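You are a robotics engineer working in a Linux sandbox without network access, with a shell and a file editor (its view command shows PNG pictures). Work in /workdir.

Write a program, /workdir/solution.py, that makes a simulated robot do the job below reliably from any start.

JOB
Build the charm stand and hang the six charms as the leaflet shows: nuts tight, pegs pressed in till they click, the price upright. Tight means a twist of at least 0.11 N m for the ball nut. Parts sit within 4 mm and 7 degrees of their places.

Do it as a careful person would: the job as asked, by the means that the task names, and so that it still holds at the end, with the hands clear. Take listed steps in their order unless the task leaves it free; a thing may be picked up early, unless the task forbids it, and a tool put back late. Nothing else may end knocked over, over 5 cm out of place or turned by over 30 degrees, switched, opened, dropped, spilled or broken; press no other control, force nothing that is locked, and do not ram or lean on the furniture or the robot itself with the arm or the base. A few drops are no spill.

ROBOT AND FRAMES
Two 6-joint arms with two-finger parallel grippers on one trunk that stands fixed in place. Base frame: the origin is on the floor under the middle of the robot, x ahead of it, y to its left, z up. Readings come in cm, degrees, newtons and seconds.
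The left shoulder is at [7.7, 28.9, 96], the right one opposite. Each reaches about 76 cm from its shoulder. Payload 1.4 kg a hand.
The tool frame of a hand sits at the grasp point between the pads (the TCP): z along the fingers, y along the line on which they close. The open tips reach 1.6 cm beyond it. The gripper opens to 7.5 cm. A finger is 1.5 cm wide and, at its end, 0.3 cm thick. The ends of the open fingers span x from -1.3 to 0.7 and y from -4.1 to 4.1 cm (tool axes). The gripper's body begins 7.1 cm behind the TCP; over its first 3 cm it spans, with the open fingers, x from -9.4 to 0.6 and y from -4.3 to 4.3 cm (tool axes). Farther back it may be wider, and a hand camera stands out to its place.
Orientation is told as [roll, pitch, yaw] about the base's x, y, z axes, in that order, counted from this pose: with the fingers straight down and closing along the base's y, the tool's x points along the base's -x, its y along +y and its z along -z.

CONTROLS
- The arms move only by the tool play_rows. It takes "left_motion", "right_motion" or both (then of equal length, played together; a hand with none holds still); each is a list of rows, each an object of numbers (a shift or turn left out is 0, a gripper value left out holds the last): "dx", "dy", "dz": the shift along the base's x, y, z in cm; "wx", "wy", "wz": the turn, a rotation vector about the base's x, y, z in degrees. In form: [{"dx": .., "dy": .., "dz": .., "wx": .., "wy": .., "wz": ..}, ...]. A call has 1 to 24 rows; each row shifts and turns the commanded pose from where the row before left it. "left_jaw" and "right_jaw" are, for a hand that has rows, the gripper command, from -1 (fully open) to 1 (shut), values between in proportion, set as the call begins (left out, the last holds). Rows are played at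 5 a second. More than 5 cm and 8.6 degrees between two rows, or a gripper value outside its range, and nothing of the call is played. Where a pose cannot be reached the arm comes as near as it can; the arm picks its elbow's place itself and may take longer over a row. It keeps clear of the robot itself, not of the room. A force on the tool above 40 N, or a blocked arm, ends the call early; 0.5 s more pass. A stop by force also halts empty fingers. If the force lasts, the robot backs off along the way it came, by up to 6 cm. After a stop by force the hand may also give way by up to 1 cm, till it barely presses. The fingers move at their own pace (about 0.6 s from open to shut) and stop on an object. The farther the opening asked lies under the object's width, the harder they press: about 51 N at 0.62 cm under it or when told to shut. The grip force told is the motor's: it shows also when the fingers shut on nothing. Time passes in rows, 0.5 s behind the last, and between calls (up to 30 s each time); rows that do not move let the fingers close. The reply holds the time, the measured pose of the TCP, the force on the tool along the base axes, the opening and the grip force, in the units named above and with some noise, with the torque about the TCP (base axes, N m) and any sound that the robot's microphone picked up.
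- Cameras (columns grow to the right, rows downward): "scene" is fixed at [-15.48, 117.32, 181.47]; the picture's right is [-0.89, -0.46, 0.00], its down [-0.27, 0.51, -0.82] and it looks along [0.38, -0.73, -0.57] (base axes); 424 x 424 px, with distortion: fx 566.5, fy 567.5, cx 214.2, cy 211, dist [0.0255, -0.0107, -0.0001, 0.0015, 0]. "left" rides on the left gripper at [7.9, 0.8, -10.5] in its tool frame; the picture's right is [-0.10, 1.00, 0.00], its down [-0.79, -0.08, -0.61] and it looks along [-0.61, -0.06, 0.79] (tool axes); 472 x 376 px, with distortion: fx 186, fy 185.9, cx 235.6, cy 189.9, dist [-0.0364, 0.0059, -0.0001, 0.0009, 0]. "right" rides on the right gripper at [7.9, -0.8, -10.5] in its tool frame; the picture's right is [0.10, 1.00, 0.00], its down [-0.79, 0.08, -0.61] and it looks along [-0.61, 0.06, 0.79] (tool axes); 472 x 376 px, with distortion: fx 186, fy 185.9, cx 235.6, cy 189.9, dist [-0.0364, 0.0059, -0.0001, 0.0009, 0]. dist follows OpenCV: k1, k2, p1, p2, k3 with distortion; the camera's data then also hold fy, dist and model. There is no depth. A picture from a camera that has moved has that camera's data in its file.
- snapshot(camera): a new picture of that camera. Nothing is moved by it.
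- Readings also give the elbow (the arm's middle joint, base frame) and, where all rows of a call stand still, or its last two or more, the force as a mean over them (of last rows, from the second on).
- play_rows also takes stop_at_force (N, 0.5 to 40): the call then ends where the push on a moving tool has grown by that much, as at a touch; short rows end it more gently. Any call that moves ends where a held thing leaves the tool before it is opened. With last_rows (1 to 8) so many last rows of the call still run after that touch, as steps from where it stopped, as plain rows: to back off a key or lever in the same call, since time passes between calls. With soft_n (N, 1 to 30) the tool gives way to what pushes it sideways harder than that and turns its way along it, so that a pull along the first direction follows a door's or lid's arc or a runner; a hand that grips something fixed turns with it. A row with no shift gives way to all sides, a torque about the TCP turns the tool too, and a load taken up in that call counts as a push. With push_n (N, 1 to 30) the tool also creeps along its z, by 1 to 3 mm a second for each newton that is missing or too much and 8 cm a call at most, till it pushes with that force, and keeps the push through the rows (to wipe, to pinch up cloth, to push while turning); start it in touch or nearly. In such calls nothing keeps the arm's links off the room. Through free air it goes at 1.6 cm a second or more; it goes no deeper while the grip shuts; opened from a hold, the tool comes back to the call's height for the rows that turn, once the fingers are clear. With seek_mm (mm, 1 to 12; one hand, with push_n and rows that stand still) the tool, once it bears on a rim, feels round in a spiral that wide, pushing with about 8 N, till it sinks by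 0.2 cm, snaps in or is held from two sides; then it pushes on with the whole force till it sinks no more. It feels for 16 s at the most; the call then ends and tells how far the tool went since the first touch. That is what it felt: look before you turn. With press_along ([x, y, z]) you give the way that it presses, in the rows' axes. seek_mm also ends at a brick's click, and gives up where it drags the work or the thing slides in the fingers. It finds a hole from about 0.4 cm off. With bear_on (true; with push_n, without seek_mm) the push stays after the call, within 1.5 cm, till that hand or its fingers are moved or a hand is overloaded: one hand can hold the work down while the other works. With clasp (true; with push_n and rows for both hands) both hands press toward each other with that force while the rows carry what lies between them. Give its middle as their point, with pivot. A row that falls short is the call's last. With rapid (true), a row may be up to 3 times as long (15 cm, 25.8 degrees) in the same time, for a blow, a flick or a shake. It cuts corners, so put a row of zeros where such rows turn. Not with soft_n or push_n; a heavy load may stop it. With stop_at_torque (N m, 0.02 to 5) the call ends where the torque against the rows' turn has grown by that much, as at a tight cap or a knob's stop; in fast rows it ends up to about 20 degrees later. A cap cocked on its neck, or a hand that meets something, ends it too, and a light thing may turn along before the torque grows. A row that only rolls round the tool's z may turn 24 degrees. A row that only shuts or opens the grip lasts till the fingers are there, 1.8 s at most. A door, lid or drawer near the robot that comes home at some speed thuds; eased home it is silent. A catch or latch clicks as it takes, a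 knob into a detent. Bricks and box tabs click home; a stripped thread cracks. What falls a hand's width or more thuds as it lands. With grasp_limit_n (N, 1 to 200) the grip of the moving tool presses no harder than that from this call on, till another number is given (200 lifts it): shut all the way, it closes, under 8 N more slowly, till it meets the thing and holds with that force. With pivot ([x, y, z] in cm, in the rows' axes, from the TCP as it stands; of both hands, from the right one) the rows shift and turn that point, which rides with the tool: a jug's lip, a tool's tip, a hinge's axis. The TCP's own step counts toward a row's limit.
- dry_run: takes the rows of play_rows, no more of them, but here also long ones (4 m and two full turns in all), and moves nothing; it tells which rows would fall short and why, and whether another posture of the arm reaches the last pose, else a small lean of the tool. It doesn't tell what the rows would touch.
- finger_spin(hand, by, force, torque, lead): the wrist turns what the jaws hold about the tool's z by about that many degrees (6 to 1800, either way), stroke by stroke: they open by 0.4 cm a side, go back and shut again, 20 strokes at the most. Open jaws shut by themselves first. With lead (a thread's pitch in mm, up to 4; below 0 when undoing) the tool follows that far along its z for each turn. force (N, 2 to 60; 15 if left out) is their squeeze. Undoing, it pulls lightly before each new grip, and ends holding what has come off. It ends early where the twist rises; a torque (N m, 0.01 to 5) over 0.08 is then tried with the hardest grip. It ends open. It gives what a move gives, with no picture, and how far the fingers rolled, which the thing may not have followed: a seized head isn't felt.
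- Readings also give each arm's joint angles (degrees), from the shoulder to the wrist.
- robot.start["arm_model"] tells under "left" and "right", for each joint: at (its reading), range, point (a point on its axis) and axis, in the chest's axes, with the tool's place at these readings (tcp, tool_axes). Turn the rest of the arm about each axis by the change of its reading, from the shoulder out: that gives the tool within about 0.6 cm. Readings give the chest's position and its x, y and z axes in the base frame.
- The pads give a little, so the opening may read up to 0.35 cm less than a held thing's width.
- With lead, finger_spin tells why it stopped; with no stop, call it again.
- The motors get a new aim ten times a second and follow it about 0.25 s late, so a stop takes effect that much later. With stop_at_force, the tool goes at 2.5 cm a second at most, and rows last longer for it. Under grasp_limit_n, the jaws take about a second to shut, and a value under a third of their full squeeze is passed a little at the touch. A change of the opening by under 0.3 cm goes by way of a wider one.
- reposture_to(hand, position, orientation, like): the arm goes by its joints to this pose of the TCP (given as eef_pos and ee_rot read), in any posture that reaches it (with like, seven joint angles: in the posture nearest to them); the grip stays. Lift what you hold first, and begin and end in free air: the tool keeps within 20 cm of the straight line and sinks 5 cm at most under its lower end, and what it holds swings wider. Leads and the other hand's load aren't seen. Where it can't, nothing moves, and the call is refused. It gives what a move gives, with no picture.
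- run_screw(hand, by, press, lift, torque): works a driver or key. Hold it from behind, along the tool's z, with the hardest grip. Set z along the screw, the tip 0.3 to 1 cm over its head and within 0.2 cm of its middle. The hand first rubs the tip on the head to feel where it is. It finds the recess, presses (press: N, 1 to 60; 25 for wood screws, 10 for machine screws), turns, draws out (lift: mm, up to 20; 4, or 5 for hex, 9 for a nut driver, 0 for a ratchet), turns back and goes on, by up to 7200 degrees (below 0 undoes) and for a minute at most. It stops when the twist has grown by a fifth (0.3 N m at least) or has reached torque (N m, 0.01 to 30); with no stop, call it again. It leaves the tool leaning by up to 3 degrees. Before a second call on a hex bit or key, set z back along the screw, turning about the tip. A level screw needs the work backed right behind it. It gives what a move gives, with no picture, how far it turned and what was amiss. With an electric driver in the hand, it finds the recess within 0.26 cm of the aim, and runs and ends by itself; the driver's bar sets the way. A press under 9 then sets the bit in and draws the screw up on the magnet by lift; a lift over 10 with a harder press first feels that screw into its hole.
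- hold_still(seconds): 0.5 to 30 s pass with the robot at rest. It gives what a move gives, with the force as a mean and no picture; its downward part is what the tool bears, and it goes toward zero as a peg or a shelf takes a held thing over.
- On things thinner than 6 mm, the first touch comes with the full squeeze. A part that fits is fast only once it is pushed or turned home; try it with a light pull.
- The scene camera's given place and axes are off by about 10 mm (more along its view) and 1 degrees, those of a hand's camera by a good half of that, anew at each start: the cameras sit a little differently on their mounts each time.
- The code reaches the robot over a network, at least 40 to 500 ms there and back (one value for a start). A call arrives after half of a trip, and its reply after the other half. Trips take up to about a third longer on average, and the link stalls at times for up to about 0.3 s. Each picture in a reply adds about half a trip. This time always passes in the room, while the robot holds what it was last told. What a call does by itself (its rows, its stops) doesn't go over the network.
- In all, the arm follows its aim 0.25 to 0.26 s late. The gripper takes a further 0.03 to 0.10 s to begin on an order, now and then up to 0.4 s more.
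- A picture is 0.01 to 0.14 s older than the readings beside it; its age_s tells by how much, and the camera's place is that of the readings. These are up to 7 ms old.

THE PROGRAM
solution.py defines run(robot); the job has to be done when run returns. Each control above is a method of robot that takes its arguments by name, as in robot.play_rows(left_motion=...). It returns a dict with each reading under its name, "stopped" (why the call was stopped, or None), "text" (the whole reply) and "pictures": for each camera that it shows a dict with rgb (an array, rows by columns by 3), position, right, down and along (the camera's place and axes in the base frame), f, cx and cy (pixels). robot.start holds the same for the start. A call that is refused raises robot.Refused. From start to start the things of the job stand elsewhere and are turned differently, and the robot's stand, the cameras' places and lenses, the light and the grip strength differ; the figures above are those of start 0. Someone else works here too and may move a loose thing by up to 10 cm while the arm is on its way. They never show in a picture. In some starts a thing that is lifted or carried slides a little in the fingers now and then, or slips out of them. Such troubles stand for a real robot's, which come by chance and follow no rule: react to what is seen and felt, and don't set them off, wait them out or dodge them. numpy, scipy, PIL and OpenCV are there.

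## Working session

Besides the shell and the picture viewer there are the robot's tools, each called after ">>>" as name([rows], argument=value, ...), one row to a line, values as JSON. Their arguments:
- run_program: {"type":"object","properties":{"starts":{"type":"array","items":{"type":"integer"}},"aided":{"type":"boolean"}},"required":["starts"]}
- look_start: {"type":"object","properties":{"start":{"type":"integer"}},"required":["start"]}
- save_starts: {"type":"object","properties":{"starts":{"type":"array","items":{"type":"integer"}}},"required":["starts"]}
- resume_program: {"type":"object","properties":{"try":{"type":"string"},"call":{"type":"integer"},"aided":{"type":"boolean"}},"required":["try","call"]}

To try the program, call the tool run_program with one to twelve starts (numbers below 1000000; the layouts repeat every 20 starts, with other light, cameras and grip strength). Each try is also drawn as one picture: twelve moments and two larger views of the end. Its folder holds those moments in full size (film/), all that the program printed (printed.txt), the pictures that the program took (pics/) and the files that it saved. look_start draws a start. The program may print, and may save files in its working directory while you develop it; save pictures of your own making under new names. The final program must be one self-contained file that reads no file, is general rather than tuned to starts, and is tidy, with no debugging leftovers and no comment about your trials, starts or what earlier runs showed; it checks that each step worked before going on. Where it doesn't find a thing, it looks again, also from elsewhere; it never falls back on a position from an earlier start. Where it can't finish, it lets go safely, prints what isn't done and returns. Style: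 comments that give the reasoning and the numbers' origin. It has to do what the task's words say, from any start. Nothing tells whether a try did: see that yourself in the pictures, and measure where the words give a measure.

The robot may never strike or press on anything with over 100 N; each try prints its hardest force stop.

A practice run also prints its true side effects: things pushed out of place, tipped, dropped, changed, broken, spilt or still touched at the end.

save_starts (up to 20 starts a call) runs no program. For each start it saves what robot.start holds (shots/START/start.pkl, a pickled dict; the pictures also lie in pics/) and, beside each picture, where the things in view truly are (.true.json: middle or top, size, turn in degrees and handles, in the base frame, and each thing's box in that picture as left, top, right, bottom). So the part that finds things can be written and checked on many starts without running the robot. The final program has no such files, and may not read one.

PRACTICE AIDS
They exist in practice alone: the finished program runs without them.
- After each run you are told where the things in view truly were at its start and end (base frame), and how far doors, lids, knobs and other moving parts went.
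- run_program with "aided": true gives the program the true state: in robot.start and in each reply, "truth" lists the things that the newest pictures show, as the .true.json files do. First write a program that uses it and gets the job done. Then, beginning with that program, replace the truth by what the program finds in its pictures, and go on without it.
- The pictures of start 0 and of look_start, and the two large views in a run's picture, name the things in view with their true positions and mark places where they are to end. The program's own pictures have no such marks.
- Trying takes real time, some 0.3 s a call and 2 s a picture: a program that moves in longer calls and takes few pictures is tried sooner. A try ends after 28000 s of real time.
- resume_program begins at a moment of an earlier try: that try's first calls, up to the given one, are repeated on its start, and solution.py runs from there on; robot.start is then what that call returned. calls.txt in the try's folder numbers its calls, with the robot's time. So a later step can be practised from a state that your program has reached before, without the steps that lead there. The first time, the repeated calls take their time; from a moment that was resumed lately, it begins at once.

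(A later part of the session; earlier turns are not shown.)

```bash
cd /workdir; cat src/40_vision.py
```

```text
# ---------------------------------------------------------------- pictures


def sample(image, uv):
    count = uv.size // 2
    grid = np.zeros((count // 512 + 1, 512, 2), np.float32)  # remap takes no long rows
    grid.reshape(-1, 2)[:count] = uv.reshape(-1, 2)
    values = cv2.remap(image, grid, None, cv2.INTER_LINEAR, borderMode=cv2.BORDER_REPLICATE)
    return values.reshape(-1, *image.shape[2:])[:count].reshape(uv.shape[:-1] + image.shape[2:])


def likeness(tint, colour):
    """From 0 to 1: how well tints (two log ratios and lightness) fit rows of the palette."""
    u, v, along, across, darkest, lightest = np.moveaxis(colour, -1, 0)
    size = np.hypot(u, v)
    a = ((tint[..., 0] * u + tint[..., 1] * v) / size - size) / along
    b = (tint[..., 0] * v - tint[..., 1] * u) / (size * across)
    c = np.maximum(np.maximum(darkest - tint[..., 2], tint[..., 2] - lightest), 0) / 0.12
    a *= a
    return np.exp(-0.5 * (a * a + b * b + c * c))


class Picture:
    """A hand camera's picture with its lens."""

    def __init__(self, data, hand):
        self.hand = hand
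        self.rgb = np.asarray(data["rgb"], np.float32) / 255
        self.size = np.array(self.rgb.shape[1::-1])
        self.f = np.array([data["f"], data.get("fy", data["f"])])
        self.centre = np.array([data["cx"], data["cy"]])
        self.dist = np.array(data.get("dist", np.zeros(5)), float)
        log = np.log(cv2.GaussianBlur(self.rgb, (0, 0), 0.8) + 0.02)
        self.tint = np.dstack([log[..., 0] - log[..., 1], log[..., 1] - log[..., 2], log[..., 1]])
        self.maps = {}

    def project(self, Q):
        depth = np.maximum(Q[..., 2], 0.1)
        x, y = Q[..., 0] / depth, Q[..., 1] / depth
        r = np.minimum(x * x + y * y, 4)
        k1, k2, p1, p2 = self.dist[:4]
        k = 1 + r * (k1 + k2 * r)
        uv = np.stack([x * k + 2 * p1 * x * y + p2 * (r + 2 * x * x), y * k + p1 * (r + 2 * y * y) + 2 * p2 * x * y], -1)
        return uv * self.f + self.centre

    def within(self, Q, uv, margin=4):
        return (Q[..., 2] > 2) & (uv > margin).all(-1) & (uv < self.size - 1 - margin).all(-1)

    def map(self, material):
        if material not in self.maps:
            self.maps[material] = likeness(self.tint, PALETTE[material]).astype(np.float32)
        return self.maps[material]

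    def lookup(self, Q, material):
        """The likeness to a material at points in the camera's frame; 0 outside the picture."""
        uv = self.project(Q)
        return sample(self.map(material), uv) * self.within(Q, uv, 0)

    def rate(self, probes, poses):
        """For each pose in the camera's frame: the material inside an outline, less that outside it."""
        points = np.einsum("kij,nj->kni", poses[:, :3, :3], probes[:, :6].reshape(-1, 3)) + poses[:, None, :3, 3]
        points = points.reshape(len(poses), -1, 2, 3).astype(np.float32)
        total = np.zeros(len(poses))
        for material in np.unique(probes[:, 6]).astype(int):
            found = self.lookup(points[:, probes[:, 6] == material], material)
            total += (found[..., 0] * (1 - found[..., 1])).sum(1)
        return total / len(probes)

    def steps(self, marks, uv, normal, reach):
        """Looks across each edge, reach pixels either way, for the step of colour that it should make.

        Returns each pixel's exact offset and score, and whether the edge can be seen where it should be."""
        t = np.arange(-reach - 2, reach + 3.0)
        path = uv[:, None] + t[:, None] * normal[:, None]
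        side = 0.8 * normal[:, None, ::-1] * [1, -1]
        rgb = (sample(self.rgb, path) + sample(self.rgb, path + side) + sample(self.rgb, path - side)) / 3
        tint = sample(self.tint, path)
        material, kind = marks[:, 10].astype(int), marks[:, 11, None]
        like = likeness(tint, PALETTE[material][:, None])
        inside, outside = like[:, :-4], like[:, 4:]
        step = rgb[:, 2:] - rgb[:, :-2]
        size = np.linalg.norm(step, axis=2)
        before, at, after = size[:, :-2], size[:, 1:-1], size[:, 2:]
        peak = (at > before) & (at >= after)
        offset = t[2:-2] + np.where(peak, (before - after) / np.minimum(2 * (before - 2 * at + after), -1e-6), 0)
        pale = (material >= M["white"])[:, None]  # as pale as the room, so anything may lie beyond
        fitting = np.select([kind == HOLE, kind == CREASE, pale],
                            [(0.2 + 0.8 * outside) * (step[:, 1:-1].sum(2) > 0), 0.5 * inside * outside, 0.1 + 0.9 * inside],
                            (0.05 + 0.95 * inside) * (1 - 0.9 * outside))
        middle = [reach, reach + 4]
        dark = likeness(tint[:, middle], PALETTE[M["black"]]).min(1) > 0.5
        blends = (like[:, middle].min(1) > 0.4) & (kind[:, 0] == OUTLINE) & (~pale[:, 0] | (at[:, reach] < 0.03))
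        return offset, peak * fitting * at ** 2 / (at ** 2 + 0.05 ** 2), ~dark & ~blends

    def match(self, marks, uv, normal, spread):
        """Each edge's likeliest offset within about spread pixels, its weight, and whether it can be seen."""
        offset, score, visible = self.steps(marks, uv, normal, int(2.5 * spread.max()) + 1)
        score = score * np.exp(-0.5 * (offset / spread[:, None]) ** 2)
        best = np.arange(len(score)), score.argmax(1)
        return offset[best], score[best] ** 2 / (score.sum(1) + 0.05), visible


# ---------------------------------------------------------------- the estimate
# The readings are off by degrees, but mostly through a constant offset in each joint. One
# Kalman filter holds those offsets, the cameras' seats and the pose of each thing, and is
# corrected by the things' edges in every picture. So a held part and its hole are always
# placed by the same measure.

SLACK = np.array([0.1, 0.1, 0.1, 0.2, 0.2, 0.2])  # what constant offsets leave unexplained at the tool
ON_TABLE = np.array([1.0, 1.0, 0, 0, 0, 2.5])            # the ways in which a thing slides, per cm
IN_FINGERS = np.array([0.15, 0.02, 0.15, 0.4, 2.0, 0.4])  # and how a part settles in a grip, in the tool's axes
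JOINT_OFFSETS = np.array([1.0, 2.0, 2.0, 3.5, 2.5, 4.0])


def twist(d):
    return pose(d[:3], rot(d[3:]))


def twists(d):
    poses = np.tile(np.eye(4), (len(d), 1, 1))
    poses[:, :3, :3] = Rotation.from_rotvec(d[:, 3:], degrees=True).as_matrix()
    poses[:, :3, 3] = d[:, :3]
    return poses


def carry(T):
    """Turns a small shift and turn of a frame into those of the frame in which T is its pose."""
    R, (x, y, z) = T[:3, :3], np.radians(T[:3, 3])
    A = np.zeros((6, 6))
    A[:3, :3] = A[3:, 3:] = R
    A[:3, 3:] = np.array([[0, -z, y], [z, 0, -x], [-y, x, 0]]) @ R
    return A


class Frame:
    """A thing, hand or camera, with its pose in its parent's frame."""

    def __init__(self, name, shape=None, parent=None, local=None):
        self.name, self.shape, self.parent = name, shape, parent
        self.local = np.eye(4) if local is None else local
        self.rows = None       # its six places in the filter
        self.seen = 0          # edge points that the last picture could show
        self.agreement = 0.0   # the share of them that were where they should be

    @property
    def pose(self):
        return self.local if self.parent is None else self.parent.pose @ self.local

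    def under(self, other):
        return self is other or (self.parent is not None and self.parent.under(other))

    def response(self, n):
        """How it moves, in its own axes, with each of the filter's n numbers."""
        J = np.zeros((6, n)) if self.parent is None else carry(inv(self.local)) @ self.parent.response(n)
        if self.rows is not None:
            J[:, self.rows] += np.eye(6)
        return J

    def nudge(self, d):
        self.local = self.local @ twist(d)


class Joints(Frame):
    """The end of an arm: its joint readings plus their offsets."""

    def __init__(self, hand):
        super().__init__(hand + " joints")
        self.hand, self.q, self.offset = hand, np.zeros(6), np.zeros(6)

    def read(self, q):
        self.q = q
        self.local = chain(self.hand, q + self.offset)[0]

    def response(self, n):
        J = np.zeros((6, n))
        J[:, self.rows] = np.kron(np.eye(2), self.local[:3, :3].T) @ jacobian(self.hand, self.q + self.offset)
        return J

    def nudge(self, d):
        self.offset = self.offset + d
        self.read(self.q)


class Scene:
    """All that is known about where things are."""

    def __init__(self, mounts):
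        self.shapes = kit_shapes()
        self.frames, self.things, self.lost = [], {}, {}
        self.cov = np.zeros((0, 0))
        self.white = {}
        self.random = np.random.default_rng(0)
        self.joints, self.tools, self.eyes, self.fingers = {}, {}, {}, {}
        palm = palm_shape()
        for hand in HANDS:
            self.joints[hand] = self.track(Joints(hand), JOINT_OFFSETS)
            self.tools[hand] = self.track(Frame(hand, palm, self.joints[hand]), SLACK)
            self.eyes[hand] = self.track(Frame(hand + " camera", None, self.tools[hand], mounts[hand]),
                                         [0.5, 0.5, 0.8, 0.6, 0.6, 0.6])
            self.fingers[hand] = [Frame(hand + " finger", finger_shape(s), self.tools[hand]) for s in (1, -1)]

    def __getitem__(self, name):
        return self.things[name]

    def track(self, frame, spread):
        frame.rows = slice(len(self.cov), len(self.cov) + 6)
        self.cov = np.pad(self.cov, (0, 6))
        self.frames.append(frame)
        self.doubt(frame, spread)
        return frame

    def doubt(self, frame, spread):
        self.cov[frame.rows, frame.rows] += np.diag(np.square(spread))

    def put(self, name, parent, local, spread):
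        """Enters a thing, or gives it a new parent and pose."""
        if name not in self.things:
            shape = self.shapes.get(name) or self.shapes[name.split()[0]]
            self.things[name] = self.lost.pop(name, None) or self.track(Frame(name, shape), np.zeros(6))
        thing = self.things[name]
        thing.parent, thing.local = parent, local.copy()
        self.cov[thing.rows] = self.cov[:, thing.rows] = 0
        self.doubt(thing, spread)
        return thing

    def forget(self, name):
        for thing in self.family(self[name]):
            self.lost[thing.name] = self.things.pop(thing.name)

    def read(self, hand, q, width):
        """Takes new readings. The unexplained part of the error fades as the arm moves on."""
        joints, tool_frame = self.joints[hand], self.tools[hand]
        moved = norm(q - joints.q)
        keep = math.exp(-moved / 60 - 0.05 * min(moved, 1))
        joints.read(q)
        tool_frame.local = between(np.eye(4), tool_frame.local, keep)
        self.cov[tool_frame.rows] *= keep
        self.cov[:, tool_frame.rows] *= keep
        self.doubt(tool_frame, SLACK * math.sqrt(1 - keep ** 2))
        self.doubt(joints, np.full(6, 0.004 * math.sqrt(moved)))
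        for s, finger in zip((1, -1), self.fingers[hand]):
            finger.local = pose(s * width / 2 * Y)

    def relative(self, frame, other):
        """How frame moves against other, in other's axes, with each of the filter's numbers."""
        n = len(self.cov)
        return carry(inv(other.pose) @ frame.pose) @ frame.response(n) - other.response(n)

    def uncertainty(self, frame, other, point=(0, 0, 0)):
        """Standard deviations, along frame's axes, of its point against other."""
        J = carry(pose(-np.asarray(point, float))) @ self.relative(other, frame)
        return np.sqrt(np.diag(J @ self.cov @ J.T))

    def bodies(self):
        return [*self.things.values(), *self.tools.values(), *self.fingers["left"], *self.fingers["right"]]

    def balance(self, pic):
        """Takes out the camera's colour cast, which the table in its first picture gives."""
        if pic.hand not in self.white:
            grid = np.stack(np.meshgrid(np.arange(30.0, 70), np.arange(-35.0, 35), [TABLE]), -1).reshape(-1, 3)
            Q = apply(inv(self.eyes[pic.hand].pose), grid)
            uv = pic.project(Q)
            tints = sample(pic.tint, uv[pic.within(Q, uv)][None])[0]
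            self.white[pic.hand] = np.median(tints[tints[:, 2] > np.percentile(tints[:, 2], 55)], axis=0)
        pic.tint -= self.white[pic.hand]

    def marks(self, pic, things):
        """Points about 3 pixels apart on the visible edges: rows as from Shape.edges, and whose they are."""
        camera = self.eyes[pic.hand].pose
        to_camera = inv(camera)
        rows, points = [np.zeros((0, 13))], [np.zeros((0, 3))]
        for i, thing in enumerate(things):
            T = to_camera @ thing.pose
            E = thing.shape.edges(inv(T)[:3, 3])
            Q = apply(T, E[:, :3])
            uv = pic.project(Q)
            length = np.linalg.norm(pic.project(Q + 0.01 * E[:, 3:6] @ T[:3, :3].T) - uv, axis=1) * 100 * E[:, 9]
            keep = pic.within(Q, uv) & (np.diff(np.floor(np.cumsum(np.minimum(length, 3)) / 3), prepend=0) > 0)
            rows.append(np.column_stack([E[keep], np.full(keep.sum(), i)]))
            points.append(Q[keep])
        rows, points = np.vstack(rows), np.vstack(points)
        rays, free = unit(points), np.ones(len(rows), bool)
        for body in self.bodies():
            T = to_camera @ body.pose
            back = inv(T)
            own = np.array([thing is body for thing in things])[rows[:, 12].astype(int)]
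            gripper = body.name not in self.things
            for planes, middle, radius, opaque in body.shape.solids:
                middle = apply(T, middle)
                near = free & (np.linalg.norm(np.cross(rays, middle), axis=1) < radius + 0.3) & ~(own & gripper)
                if opaque and near.any():
                    # The gripper is taken a little larger, so that its edges aren't mistaken for a part's.
                    free[near] = ~blocked(back[:3, 3], apply(back, points[near]), planes, 0.15 if gripper else -0.02)
        return rows[free]

    def linearise(self, pic, things, marks):
        """Where the marks fall in the picture, their normals, their depth and their response.

        That is given both to a move in the camera's axes and to each of the filter's numbers."""
        eye = self.eyes[pic.hand]
        to_camera = inv(eye.pose)
        owner = marks[:, 12].astype(int)
        T = np.array([to_camera @ thing.pose for thing in things])[owner]
        Q, tangent, out = np.einsum("nij,nkj->kni", T[:, :3, :3], marks[:, :9].reshape(-1, 3, 3))
        Q = Q + T[:, :3, 3]
        uv = pic.project(Q)
        lens = np.stack([(pic.project(Q + 0.01 * axis) - uv) * 100 for axis in np.eye(3)], -1)
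        normal = unit(np.einsum("nij,nj->ni", lens, tangent)[:, ::-1] * [1, -1])
        G = np.einsum("ni,nij->nj", normal, lens)
        sign = np.where((G * out).sum(1) < 0, -1, 1)[:, None]
        G = sign * np.hstack([G, np.radians(np.cross(Q, G))])
        J = np.zeros((len(marks), len(self.cov)))
        for i in np.unique(owner):
            J[owner == i] = G[owner == i] @ self.relative(things[i], eye)
        return uv, normal * sign, Q[:, 2], G, J

    def correct(self, J, offset, weight, moved):
        """One step of the iterated filter; moved is how far the earlier steps went."""
        used = np.nonzero(J.any(0))[0]
        J, cov = J[:, used], self.cov[:, used]
        information = J.T @ (J * weight[:, None])
        gain = np.linalg.solve(np.eye(len(used)) + cov[used] @ information, cov.T).T
        total = gain @ (J.T @ (weight * offset) + information @ moved[used])
        for frame in self.frames:
            frame.nudge((total - moved)[frame.rows])
        gained = gain @ information @ cov.T
        return total, (gained + gained.T) / 2

    def anneal(self, score, G, cov):
        """The offsets, by a move with that covariance, which put most marks on steps; and their log odds."""
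        count, reach = len(G), score.shape[1] // 2
        A = G @ np.linalg.cholesky(cov + 1e-9 * np.eye(6))
        moves = self.random.normal(size=(700, 6)) * np.linspace(0, 1.6, 700)[:, None]
        for blur in (4.0, 2.6, 1.7, 1.1, 1.0):
            table = np.minimum(cv2.filter2D(score, -1, np.exp(-0.5 * (np.arange(-9.0, 10) / blur) ** 2)[None]), 1)
            columns = np.clip(np.rint(moves @ A.T).astype(int) + reach, 0, 2 * reach)
            odds = table[np.arange(count), columns].sum(1) * 0.6 / (1 + count / 120) - 0.5 * (moves ** 2).sum(1)
            best = moves[np.argsort(-odds)[:15]]
            # Steps that move the marks by about the blur, and so go far along what few marks fix.
            stride = np.linalg.cholesky(np.linalg.inv(np.eye(6) + A.T @ A * 6 / (count * blur ** 2)))
            moves = np.vstack([best, np.repeat(best, 20, 0) + self.random.normal(size=(300, 6)) @ stride.T])
        return A @ best[0], odds.max()

    def surprise(self, thing):
        """The covariance of what may happen to a thing unannounced: a push, or a slide in the fingers."""
        if thing.parent in self.tools.values():
            A = carry(inv(thing.local)) * IN_FINGERS * 5
        else:
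            A = np.diag(ON_TABLE * 0.7 * (thing.parent is None))
        return A @ A.T

    def catch(self, pic, things, marks):
        """Brings the estimate near enough for a narrow search, the best seen things first.

        Each move is tried on a whole thing's edges, so that no edge is taken for its neighbour."""
        eye, owner = self.eyes[pic.hand], marks[:, 12].astype(int)
        families = [np.array([other.under(thing) for other in things])[owner] for thing in things]
        moved, told = np.zeros(len(self.cov)), np.zeros_like(self.cov)
        for thing, family in sorted(zip(things, families), key=lambda pair: -pair[1].sum()):
            own = marks[family][::max(1, math.ceil(family.sum() / 160))]
            if len(own) < 8 or thing.rows is None:
                continue
            uv, normal, _, G, J = self.linearise(pic, things, own)
            R, extra = self.relative(thing, eye), self.surprise(thing)
            covs = [R @ self.cov @ R.T, R @ self.cov @ R.T + R[:, thing.rows] @ extra @ R[:, thing.rows].T]
            reach = 2.2 * math.sqrt(((G @ covs[1]) * G).sum(1).max())
            if reach < 3:
                continue
            score = pic.steps(own, uv, normal, int(min(reach + 4, 45)))[1]
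            offset, odds = self.anneal(score, G, covs[0])
            if extra.any():
                other, other_odds = self.anneal(score, G, covs[1])
                if other_odds > odds + 4:
                    log("   surprise", thing.name, odds, other_odds, np.abs(other).max())  #D
                    self.cov[thing.rows, thing.rows] += extra
                    offset = other
            hits = pic.match(own, uv + offset[:, None] * normal, normal, np.full(len(own), 1.5))[1]
            step, gained = self.correct(J, offset, hits * (hits.mean() > 0.15) * 8 / (8 + len(own)), 0 * moved)
            moved, told = moved + step, told + gained
            self.cov -= gained
        self.cov += told
        return moved

    def fit(self, pic, things):
        """Draws the estimate onto the picture, first by a wide search and then by a narrow one."""
        for thing in things:
            thing.seen, thing.agreement = 0, 0.0
        moved = self.catch(pic, things, self.marks(pic, things)) if things else None
        marks = self.marks(pic, things) if things else []
        if len(marks) < 8:
            return
        owner = marks[:, 12].astype(int)
        # The errors along one thing's edges go together, so many points count for less each.
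        crowd = 1 + np.bincount(owner)[owner] / 30
        for spread in (2.2, 1.6, 1.2, 1.0):
            uv, normal, depth, _, J = self.linearise(pic, things, marks)
            offset, weight, visible = pic.match(marks, uv, normal, np.full(len(marks), spread))
            variance = (0.3 ** 2 + (0.02 * pic.f[0] / depth) ** 2 + 0.1 * (spread - 1) ** 2) * crowd
            moved, gained = self.correct(J, offset, weight / variance, moved)
        self.cov -= gained
        telling = visible & (marks[:, 11] == OUTLINE)
        for i, thing in enumerate(things):
            own = telling & (owner == i)
            thing.seen = int(own.sum())
            thing.agreement = float((weight[own] > 0.2).mean()) if thing.seen else 0.0

    def probes(self, pic, things, frame, margin, most=70, eye=None):
        """Pairs of points just inside and outside the coloured outlines, in frame's axes.

        With eye, a point in those axes, they are all taken, not only those that pic should show."""
        if eye is None:
            marks = self.marks(pic, things)
        rows = []
        for i, thing in enumerate(things):
            T = inv(frame.pose) @ thing.pose
            E = marks[marks[:, 12] == i] if eye is None else thing.shape.edges(apply(inv(T), eye))
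            E = E[(E[:, 11] == OUTLINE) & (E[:, 10] < M["white"])]
            P, out = apply(T, E[:, :3]), E[:, 6:9] @ T[:3, :3].T
            rows.append(np.column_stack([P - min(margin, 0.45) * out, P + margin * out, E[:, 10], E[:, 9]]))
        rows = np.vstack(rows)
        if len(rows) > most:
            share = np.cumsum(np.ones(len(rows)) if eye is None else rows[:, 7])
            rows = rows[np.searchsorted(share, (np.arange(most) + 0.5) * share[-1] / most)]
        return rows

    def climb(self, pic, probes, start, spread, rounds=4, tries=200):
        """A random search for the best pose near start, in ever smaller steps."""
        for i in range(rounds):
            steps = self.random.normal(size=(tries, 6)) * spread * 0.55 ** i
            steps[0] = 0
            poses = start @ twists(steps)
            rating = pic.rate(probes, poses)
            start = poses[rating.argmax()]
        return start, rating.max()

    def aim(self, pic, things):
        """Turns a camera whose direction is still vague until the known things fall into place."""
        eye = self.eyes[pic.hand]
        probes = self.probes(pic, things, eye, 0.8, 120)
        if len(probes) > 20:
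            turn = self.climb(pic, probes, np.eye(4), [0, 0, 0, 4, 4, 3], 4, 700)[0]
            marks = self.marks(pic, things)
            uv, normal, _, _, J = self.linearise(pic, things, marks)
            points = np.array([apply(turn @ inv(eye.pose) @ things[int(m[12])].pose, m[:3]) for m in marks])
            offset = ((pic.project(points) - uv) * normal).sum(1)
            self.cov -= self.correct(J, offset, np.full(len(marks), 0.3 / len(marks)), np.zeros(len(self.cov)))[1]

    def seat(self, pic):
        """Finds how the camera sits on its hand from where the open fingers show."""
        eye, fingers = self.eyes[pic.hand], self.fingers[pic.hand]
        probes = self.probes(pic, fingers, eye, 0.25, 80)
        eye.local = eye.local @ inv(self.climb(pic, probes, np.eye(4), [0.6, 0.6, 0.9, 0, 0, 0], 5, 400)[0])
        self.fit(pic, fingers)
        return min(finger.agreement for finger in fingers) > 0.6

    def root(self, thing):
        return thing if thing.parent is None else self.root(thing.parent)

    def family(self, thing):
        return [other for other in self.things.values() if other.under(thing)]

    def search(self, pic, things, places, headings):
        """The best pose on the table for things[0] and what it carries, and its rating."""
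        camera = self.eyes[pic.hand].pose
        to_camera = inv(camera)
        found = []
        for angle in headings:
            eye = rot([0, 0, -angle]) @ (camera[:3, 3] - places.mean(0))
            probes = self.probes(pic, things, things[0], 1.0, 40, eye)
            poses = np.tile(flat(0, 0, angle), (len(places), 1, 1))
            poses[:, :3, 3] = places
            rating = pic.rate(probes, to_camera @ poses)
            found += [(rating[i], poses[i]) for i in np.argsort(-rating)[:2]]
        best = None, 0.0
        for _, T in sorted(found, key=lambda f: -f[0])[:6]:
            probes = self.probes(pic, things, things[0], 0.5, 90, apply(inv(T), camera[:3, 3]))
            T, rating = self.climb(pic, probes, to_camera @ T, [0.7, 0.7, 0, 0, 0, 3 * (len(headings) > 1)], 3, 80)
            best = max(best, (camera @ T, rating), key=lambda f: f[1])
        return best
```

```bash
cd /workdir; cat src/45_finding.py src/50_arms.py src/55_routes.py
```

```text
# ---------------------------------------------------------------- finding things

LOOSE = ("plinth", "kit rack", "peg rack", "rail", "charm rack", "nut 0", "nut 1")
IN_RACK = np.array([0.03, 0.03, 0.02, 0.4, 0.4, 0.7])


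def table_grid(step, x=(14, 80), y=(-72, 48)):
    return np.stack(np.meshgrid(np.arange(*x, step), np.arange(*y, step), [TABLE]), -1).reshape(-1, 3)


class Kit(Scene):
    """The scene, with ways to find the kit in it and to keep up with it."""

    def __init__(self, mounts):
        super().__init__(mounts)
        self.slot_colours = np.zeros((6, 6))

    def clearance(self, points, but=(), things=None):
        """About how far points are from the nearest known thing."""
        least = np.full(len(points), np.inf)
        for thing in things or self.things.values():
            if not any(thing.under(other) for other in but):
                local = apply(inv(thing.pose), points)
                for planes, *_ in thing.shape.solids:
                    least = np.minimum(least, (local @ planes[:, :3].T + planes[:, 3]).max(1))
        return least

    def colour_at(self, pic, points, material):
        return pic.lookup(apply(inv(self.eyes[pic.hand].pose), points)[None], material)[0]

    def charm_colours(self, pic, rack):
        """How much of each charm's colour shows over each slot of the rack at that pose."""
        spots = np.array([[(x - 0.2, y + dy, z) for dy in (-0.8, -0.4, 0, 0.4, 0.8) for z in (2.2, 2.6, 3.0)]
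                          for x, y in CHARM_SLOTS]).reshape(-1, 3)
        return np.array([self.colour_at(pic, apply(rack, spots), M[name]).reshape(6, -1).mean(1) for name in CHARMS])

    def sort_charms(self, pic):
        rack = self["charm rack"]
        self.slot_colours += self.charm_colours(pic, rack.pose)
        for name, slot in zip(CHARMS, linear_sum_assignment(-self.slot_colours)[1]):
            place = pose([*CHARM_SLOTS[slot], RING_HEIGHT[name]])
            if name not in self.things or gap(self[name].local, place)[0] > 2:
                self.put(name, rack, place, IN_RACK * [4, 3, 2, 3, 5, 3])

    def darkness(self, pic, thing, T):
        """How much darker the thing's openings are than the wood round them, were it at T."""
        S = thing.shape.sharp[thing.shape.sharp[:, 14] > 0]
        Q = apply(inv(self.eyes[pic.hand].pose) @ T, np.stack([S[:, :3] - 0.3 * S[:, 9:12], S[:, :3] + 0.5 * S[:, 9:12]]))
        uv = pic.project(Q)
        light = sample(pic.tint, uv)[..., 2]
        return float((np.clip(light[1] - light[0], -0.4, 0.4) * pic.within(Q, uv).all(0) * S[:, 12]).sum())

    def discover(self, pic, name):
        """Looks all over the table for a thing that isn't known yet."""
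        nut = name.startswith("nut")
        thing = Frame(name, self.shapes["nut" if nut else name])
        held = [Frame(part, self.shapes[part.split()[0]], thing, pose(p)) for part, p in RACKS.get(name, {}).items()]
        places = table_grid(0.6 if nut else 1.0)
        material = int(thing.shape.sharp[0, 13])
        coloured = np.max([self.colour_at(pic, places + [dx, 0, 1.5], material) for dx in (0, 3 * (name in RACKS))], 0)
        places = places[coloured > 0.25]
        places = places[self.clearance(places + Z) > 1.0]
        if not len(places):
            return False
        # The kit faces the robot, more or less; only the plinth is alike enough to lie either way round.
        T, rating = self.search(pic, [thing] + held, places, [0] if nut else np.arange(-75, 76, 6))
        log("   search", name, round(rating, 2), T is not None and T[:2, 3])  #D
        if rating < (0.6 if nut else 0.4):
            return False
        if name == "kit rack":
            board = apply(T, [(7.5, y, z) for y in np.arange(-5, 6) for z in (3.2, 6.2)])
            if self.colour_at(pic, board, M["teal"]).mean() < 0.4:
                return False
        if name == "charm rack" and (self.charm_colours(pic, T).max(1) > 0.1).sum() < 3:
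            return False
        thing = self.put(name, None, flat(*T[:2, 3], heading(T)), ON_TABLE * [3, 3, 0, 0, 0, 0 if nut else 2])
        for part in held:
            self.put(part.name, thing, part.local, IN_RACK * ([6, 1, 1, 0, 1, 1] if name == "peg rack" else 1))
        return True


# ---------------------------------------------------------------- moving the arms
# The joints are springs with friction. So all rows are worked out as joint angles: each
# joint is told to go past its aim by as much as it will trail, and a force is asked for by
# winding up each joint by its share.

STIFFNESS = np.array([80.0, 80, 80, 10, 10, 10])  # N m per radian, from the sag under known loads
JERK = np.array([0.07, 0.15, 0.22, 0.3, 0.25, 0.18])  # the scatter of where they stop, as they stick and slip
# A motor runs ahead of its joint by a share of its windup. The first joint, which carries no
# weight, also stays behind within its gears' play. (Measured against the hand cameras' pictures.)
FLEX = np.array([0.03, 0.085, 0.03, 0.035, 0.14, 0.07])
PLAY = np.array([0.18, 0, 0, 0, 0, 0])
OPEN = 7.5


class Failed(Exception):
    """A step can't go on as it was planned."""


class NoWay(Failed):
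    """A move wasn't begun."""


def trailing(hand, q):
    """How far the joints stay behind their command; friction grows with the weight that they carry."""
    elbow, wrist, cross = np.linalg.norm((chain(hand, q)[1][2:5] - arm_base(hand))[:, :2], axis=1) - 2
    return np.array([0.5, 0.38 + 0.012 * elbow + 0.021 * wrist, 1.0, 0.65 + 0.054 * abs(cross - wrist), 0.7, 0.65])


def windup(hand, q, force, at, torque=(0, 0, 0)):
    """The joint angles that make the tool press with a force (N) at a point, and twist (N m)."""
    _, points, axes = chain(hand, q)
    return np.degrees((np.cross(axes, at - points) @ force / 100 + axes @ torque) / STIFFNESS)


def surest_step(J, error):
    """The joints' step that undoes the error best, given that each joint that moves at all adds its scatter."""
    best = np.inf, None
    for moving in itertools.product((0, 1), repeat=6):
        A = J * moving
        step = np.linalg.solve(A.T @ A + 1e-3 * np.eye(6), -A.T @ error)
        best = min(best, (norm(error + A @ step) ** 2 + norm(A * JERK) ** 2, step), key=lambda pair: pair[0])
    return best[1]


def tool_reading(reply, hand):
    R = Rotation.from_euler("xyz", reply[hand + "_ee_rot"], degrees=True).as_matrix()
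    return pose(reply[hand + "_eef_pos"], R @ DOWN)


def camera_reading(picture):
    axes = np.column_stack([picture["right"], picture["down"], picture["along"]])
    return pose(picture["position"], Rotation.from_matrix(axes).as_matrix())


class Arms(Kit):
    """The robot, with the estimate kept up to date by every reply."""

    def __init__(self, robot):
        start = robot.start
        self.mounts = {hand: inv(tool_reading(start, hand)) @ camera_reading(start["pictures"][hand]) for hand in HANDS}
        super().__init__(self.mounts)
        self.robot = robot
        self.motors, self.q, self.width, self.command = {}, {}, {}, {}
        self.opening = dict.fromkeys(HANDS, OPEN)
        self.lag = {hand: np.zeros((2, 6)) for hand in HANDS}  # what trailing() misses, going down and going up
        self.sounds = ""
        self.pictures = {}
        self.take(start)
        for hand in HANDS:
            self.resync(hand)

    def note(self, hand, T):
        self.motors[hand] = posture(hand, T)
        wound = self.command.setdefault(hand, self.motors[hand]) - self.motors[hand]
        gears = self.motors[hand] - FLEX * np.clip(wound, -2.5, 2.5)
        self.q[hand] = np.clip(self.q.get(hand, gears), gears - PLAY, gears + PLAY)
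        self.read(hand, self.q[hand], self.width[hand])

    def take(self, reply):
        for hand in HANDS:
            self.width[hand] = reply[hand + "_gripper_width"]
            self.note(hand, tool_reading(reply, hand))
        self.sounds += "".join(line for line in reply["text"].splitlines() if "click" in line or "thud" in line)

    def resync(self, hand):
        """Rows are steps from a command that isn't told, so this sets it to where the arm is."""
        self.command[hand] = self.motors[hand]
        T = chain(hand, self.motors[hand])[0]
        angles = Rotation.from_matrix(T[:3, :3] @ DOWN).as_euler("xyz", degrees=True)
        try:
            self.take(self.robot.reposture_to(hand=hand, position=T[:3, 3].tolist(), orientation=angles.tolist()))
        except self.robot.Refused:
            pass

    def play(self, commands, still=2, openings=None, **options):
        """Plays a list of commanded postures for each hand, one to a row, and then rows that stand still."""
        rows = {hand: [] for hand in commands}
        for hand, path in commands.items():
            for q in path:
                A, B = chain(hand, self.command[hand])[0], chain(hand, q)[0]
                step = np.concatenate([B[:3, 3] - A[:3, 3], rotvec(B[:3, :3] @ A[:3, :3].T)])
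                parts = int(max(norm(step[:3]) / 4.9, norm(step[3:]) / 8.5)) + 1  # the most that a row may take
                rows[hand] += [dict(zip(("dx", "dy", "dz", "wx", "wy", "wz"), (step / parts).tolist()))] * parts
                self.command[hand] = q
        count = max(map(len, rows.values())) + still
        for hand in rows:
            rows[hand] += [{"dx": 0.0}] * (count - len(rows[hand]))
        for hand, opening in (openings or {}).items():
            self.opening[hand] = opening
            options[hand + "_jaw"] = float(np.clip(1 - 2 * opening / OPEN, -1, 1))
        for first in range(0, count, 24):
            reply = self.robot.play_rows(**{hand + "_motion": rows[hand][first:first + 24] for hand in rows}, **options)
            self.take(reply)
            if reply["stopped"]:
                for hand in rows:
                    self.resync(hand)
                raise Failed(reply["stopped"])

    def jaws(self, hand, opening, **options):
        self.play({hand: []}, 2, {hand: min(opening, OPEN)}, **options)

    def ease(self, *hands):
        """Takes the windup out of the joints, so that nothing jumps when the fingers let go."""
        self.play({hand: [self.q[hand] + self.lag[hand].mean(0)] for hand in hands}, 0)

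    def push(self, forces, rows=4, still=2):
        """Presses with each hand's (force, point), from where the arms stand."""
        commands = {}
        for hand, (force, at) in forces.items():
            q = self.q[hand]
            extra = windup(hand, q + self.joints[hand].offset, force, at)
            extra += np.clip(extra, -1, 1) * trailing(hand, q) + self.lag[hand].mean(0)
            commands[hand] = [self.command[hand] + (q + extra - self.command[hand]) * (i + 1) / rows for i in range(rows)]
        self.play(commands, still)

    def aim_at(self, hand, T):
        """The readings at which the tool is truly at T, or at each of many poses."""
        return posture(hand, T @ inv(self.tools[hand].local)) - self.joints[hand].offset

    def bearing(self, hand, q):
        """The windup that carries the hand's load."""
        total = np.zeros(6)
        for thing in self.things.values():
            if thing.under(self.tools[hand]):
                middle = apply(chain(hand, q)[0] @ inv(self.tools[hand].pose) @ thing.pose, thing.shape.solids[0][1])
                total += windup(hand, q, WEIGHT.get(kind_of(thing.name), 0) * Z, middle)
        return total

    def lead(self, hand, way, pace):
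        """Commands that take the arm through the postures of way, at up to pace cm a row."""
        way = np.array([self.q[hand], *way])
        lengths = []
        for a, b in zip(way, way[1:]):
            moves = np.array([jacobian(hand, q) @ (b - a) for q in (a, (a + b) / 2, b)])
            lengths.append(max(np.linalg.norm(moves[:, :3], axis=1).max(), np.linalg.norm(moves[:, 3:], axis=1).max() / 1.6))
        along = np.concatenate([[0], np.cumsum(lengths)])
        # The first and the last row are half as long, or the wrist would swing.
        n = math.ceil(along[-1] / pace) + 1
        stops = np.clip((np.arange(n) + 0.5) / (n - 1 or 0.5), 0, 1) * along[-1]
        path = np.column_stack([np.interp(stops, along, column) for column in way.T])
        commands, turn, side = [], way[0].copy(), np.zeros(6)
        for q in path:
            moving = np.abs(q - turn) > 0.12
            side[moving], turn[moving] = np.sign(q - turn)[moving], q[moving]
            lag = np.select([side < 0, side > 0], self.lag[hand], self.lag[hand].mean(0))
            commands.append(q + side * trailing(hand, q) + lag + self.bearing(hand, q))
        return commands, side

    def glide(self, ways, pace=3.2, free=True, still=2, **options):
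        """Moves each hand along its list of postures. In free air, what it then misses by is learnt."""
        before = dict(self.q)
        leads = {hand: self.lead(hand, way, pace) for hand, way in ways.items()}
        self.play({hand: commands for hand, (commands, _) in leads.items()}, still, **options)
        for hand, (_, side) in leads.items():
            miss = np.clip(ways[hand][-1] - self.q[hand], -0.8, 0.8)
            trace(self, hand, ways[hand][-1], len(leads[hand][0]))  #D
            if free and still:
                self.lag[hand] += 0.12 * miss * (np.abs(self.q[hand] - before[hand]) > 1) * np.array([side < 0, side > 0])

    def inch(self, hand, step, brace=0.0):
        """Turns some joints by a little. The others rest midway in their friction, or that share of it to one side."""
        q, side = self.q[hand], np.sign(step)
        lag = np.select([side < 0, side > 0], self.lag[hand], self.lag[hand].mean(0))
        edge = q + lag + self.bearing(hand, q) + np.where(side, side, brace) * trailing(hand, q)
        self.play({hand: [edge + side * np.maximum(side * (self.command[hand] - edge), 0) + step]}, 1)
        trace(self, hand, q + step, 0)  #D
        if not np.any(brace):
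            self.lag[hand] += 0.3 * np.clip(q + step - self.q[hand], -0.6, 0.6) * np.array([side < 0, side > 0])

    def straight(self, hand, poses):
        """Postures along the straight lines through the poses."""
        way, A = [], self.tools[hand].pose
        for B in poses:
            distance, angle = gap(A, B)
            n = max(1, math.ceil(distance / 2), math.ceil(angle / 6))
            way += [self.aim_at(hand, between(A, B, (i + 1) / n)) for i in range(n)]
            A = B
        if leeway(np.array(way)).min() < min(leeway(self.q[hand]), 0) - 1:
            raise NoWay("out of reach")
        return way

    def move(self, hand, *poses, pace=1.2, **options):
        self.glide({hand: self.straight(hand, poses)}, pace, **options)

    def picture(self, hand):
        data = self.robot.snapshot(camera=hand)["pictures"][hand]
        # The camera's place is a newer and finer reading than the last reply's.
        self.note(hand, camera_reading(data) @ inv(self.mounts[hand]))
        pic = self.pictures[hand] = Picture(data, hand)
        self.balance(pic)
        return pic
# ---------------------------------------------------------------- keeping clear


class Obstacles:
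    """Bodies, as (shape, pose) pairs, that stand still while others move among them."""

    def __init__(self, bodies):
        self.points = np.vstack([apply(T, shape.skin) for shape, T in bodies])
        planes = [solid[0] @ inv(T) for shape, T in bodies for solid in shape.solids]
        self.firsts = np.cumsum([0] + [len(p) for p in planes[:-1]])
        self.planes = np.vstack(planes)

    def room(self, bodies, enough=1.0):
        """The least distance to other bodies, up to enough."""
        corners = np.vstack([apply(T, shape.corners) for shape, T in bodies])
        outside = self.planes[:, :3] @ corners.T + self.planes[:, 3:]
        least = min(enough, np.maximum.reduceat(outside, self.firsts).min())
        if least <= 0:
            return least
        points = self.points[((self.points > corners.min(0) - least) & (self.points < corners.max(0) + least)).all(1)]
        for shape, T in bodies if len(points) else ():
            local = apply(inv(T), points)
            for planes, middle, radius, _ in shape.solids:
                near = local[np.einsum("ij,ij->i", local - middle, local - middle) < (radius + least) ** 2]
                if len(near):
                    least = min(least, (planes[:, :3] @ near.T + planes[:, 3:]).max(0).min())
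        return least


def bare_box(lo, hi):
    """A solid so large that only its faces matter."""
    return Shape().solid(cuboid(lo, hi), spacing=500)


class Routes(Arms):
    """Moves that keep clear of the things, of the room and of the other arm."""

    def __init__(self, robot):
        super().__init__(robot)
        self.forearm = Shape().solid(cuboid((-3, -3.2, -3.5), (FORE, 3.2, 5)), spacing=2.5)
        self.wrist = Shape().solid(cuboid((-3.3, -3.3, -10), (9, 3.3, 3.3)), spacing=2.0)
        self.fixed = [(bare_box((20, -150, 0), (150, 150, TABLE)), np.eye(4)),
                      (bare_box((-50, -150, 0), (150, -51, 200)), np.eye(4))]

    def gripper(self, hand, T, width):
        fingers = [(finger.shape, T @ pose(s * width / 2 * Y)) for s, finger in zip((1, -1), self.fingers[hand])]
        return [(self.tools[hand].shape, T)] + fingers

    def arm(self, hand, q, width):
        """The bodies from the forearm to the fingers at the readings q."""
        T, points, axes = chain(hand, q + self.joints[hand].offset)
        along, up = unit(points[3] - points[2]), unit(points[3] - points[4])
        return [(self.forearm, pose(points[2], np.column_stack([along, axes[2], np.cross(along, axes[2])]))),
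                (self.wrist, pose(points[3], np.column_stack([np.cross(axes[2], up), axes[2], up]))),
                *self.gripper(hand, T @ self.tools[hand].local, width)]

    def load(self, hand):
        return [thing for thing in self.things.values() if thing.under(self.tools[hand])]

    def obstacles(self, hands, but=()):
        """Everything but these hands, what they carry and the things but."""
        moving = [self.tools[hand] for hand in hands] + list(but)
        bodies = [(thing.shape, thing.pose) for thing in self.things.values() if not any(map(thing.under, moving))]
        for hand in set(HANDS) - set(hands):
            bodies += self.arm(hand, self.q[hand], self.width[hand])
        return Obstacles(self.fixed + bodies)

    def route(self, hand, goal, width):
        """The shortest free way to a posture, over a few places above and behind its two ends."""
        obstacles = self.obstacles([hand])
        load = [(thing.shape, inv(self.tools[hand].pose) @ thing.pose) for thing in self.load(hand)]

        def room(q, enough):
            bodies = self.arm(hand, q, width)
            return obstacles.room(bodies + [(shape, bodies[2][1] @ T) for shape, T in load], enough)

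        def length(a, b):
            """About how far the fastest part of the hand goes."""
            move = jacobian(hand, (a + b) / 2) @ (b - a)
            return norm(move[:3]) + 0.25 * norm(move[3:]) + 0.1 * norm(b - a) + 1e-3

        def free(a, b):
            # The arm strays by up to a cm on the way. Next to the ends, less than that has to do.
            total, done = length(a, b), 0.0
            first, last = room(a, 2.0), room(b, 2.0)
            while done < total:
                spare = room(a + (b - a) * done / total, 6.0) - min(1.7, first - 0.25 + 0.1 * done, last - 0.25 + 0.1 * (total - done))
                if spare < 0:
                    return False
                done += max(spare, 1.0)
            return True

        nodes = [self.q[hand], goal]
        if free(*nodes):
            return [goal]
        for q in nodes[:2] + [(nodes[0] + goal) / 2]:
            T = self.arm(hand, q, width)[2][1]
            home = unit((arm_base(hand) - T[:3, 3]) * [1, 1, 0])
            for shift in [back + up * Z for back in (0 * Z, -5 * T[:3, 2], 9 * home, 18 * home) for up in (0, 4, 9, 17)][1:]:
                nodes.append(self.aim_at(hand, shifted(T, shift)))
        nodes += list(self.random.uniform([-10, -20, 70, 0, 60, -90], [40, 30, 120, 70, 120, 90], (12, 6)))
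        nodes = nodes[:2] + [q for q in nodes[2:] if leeway(q) > 0 and room(q, 2.0) > 0.5]
        costs = np.zeros((len(nodes), len(nodes)))
        for i, j in itertools.combinations(range(len(nodes)), 2):
            costs[i, j] = costs[j, i] = length(nodes[i], nodes[j]) + 3
        checked = set()
        for _ in range(400):
            towards = dijkstra(costs, indices=1, return_predecessors=True)[1]
            if towards[0] < 0:
                break
            way = [0]
            while way[-1] != 1:
                way.append(towards[way[-1]])
            for i, j in zip(way, way[1:]):
                if (i, j) not in checked and not free(nodes[i], nodes[j]):
                    costs[i, j] = costs[j, i] = 0
                    break
                checked.add((i, j))
            else:
                return [nodes[i] for i in way[1:]]
        raise NoWay("no free way")

    def travel(self, hand, T, opening=None):
        goal = self.aim_at(hand, T)
        if leeway(goal) < 0:
            raise NoWay("out of reach")
        way = self.route(hand, goal, max(self.width[hand], opening or 0))
        self.glide({hand: way}, openings={hand: opening} if opening else None)
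```

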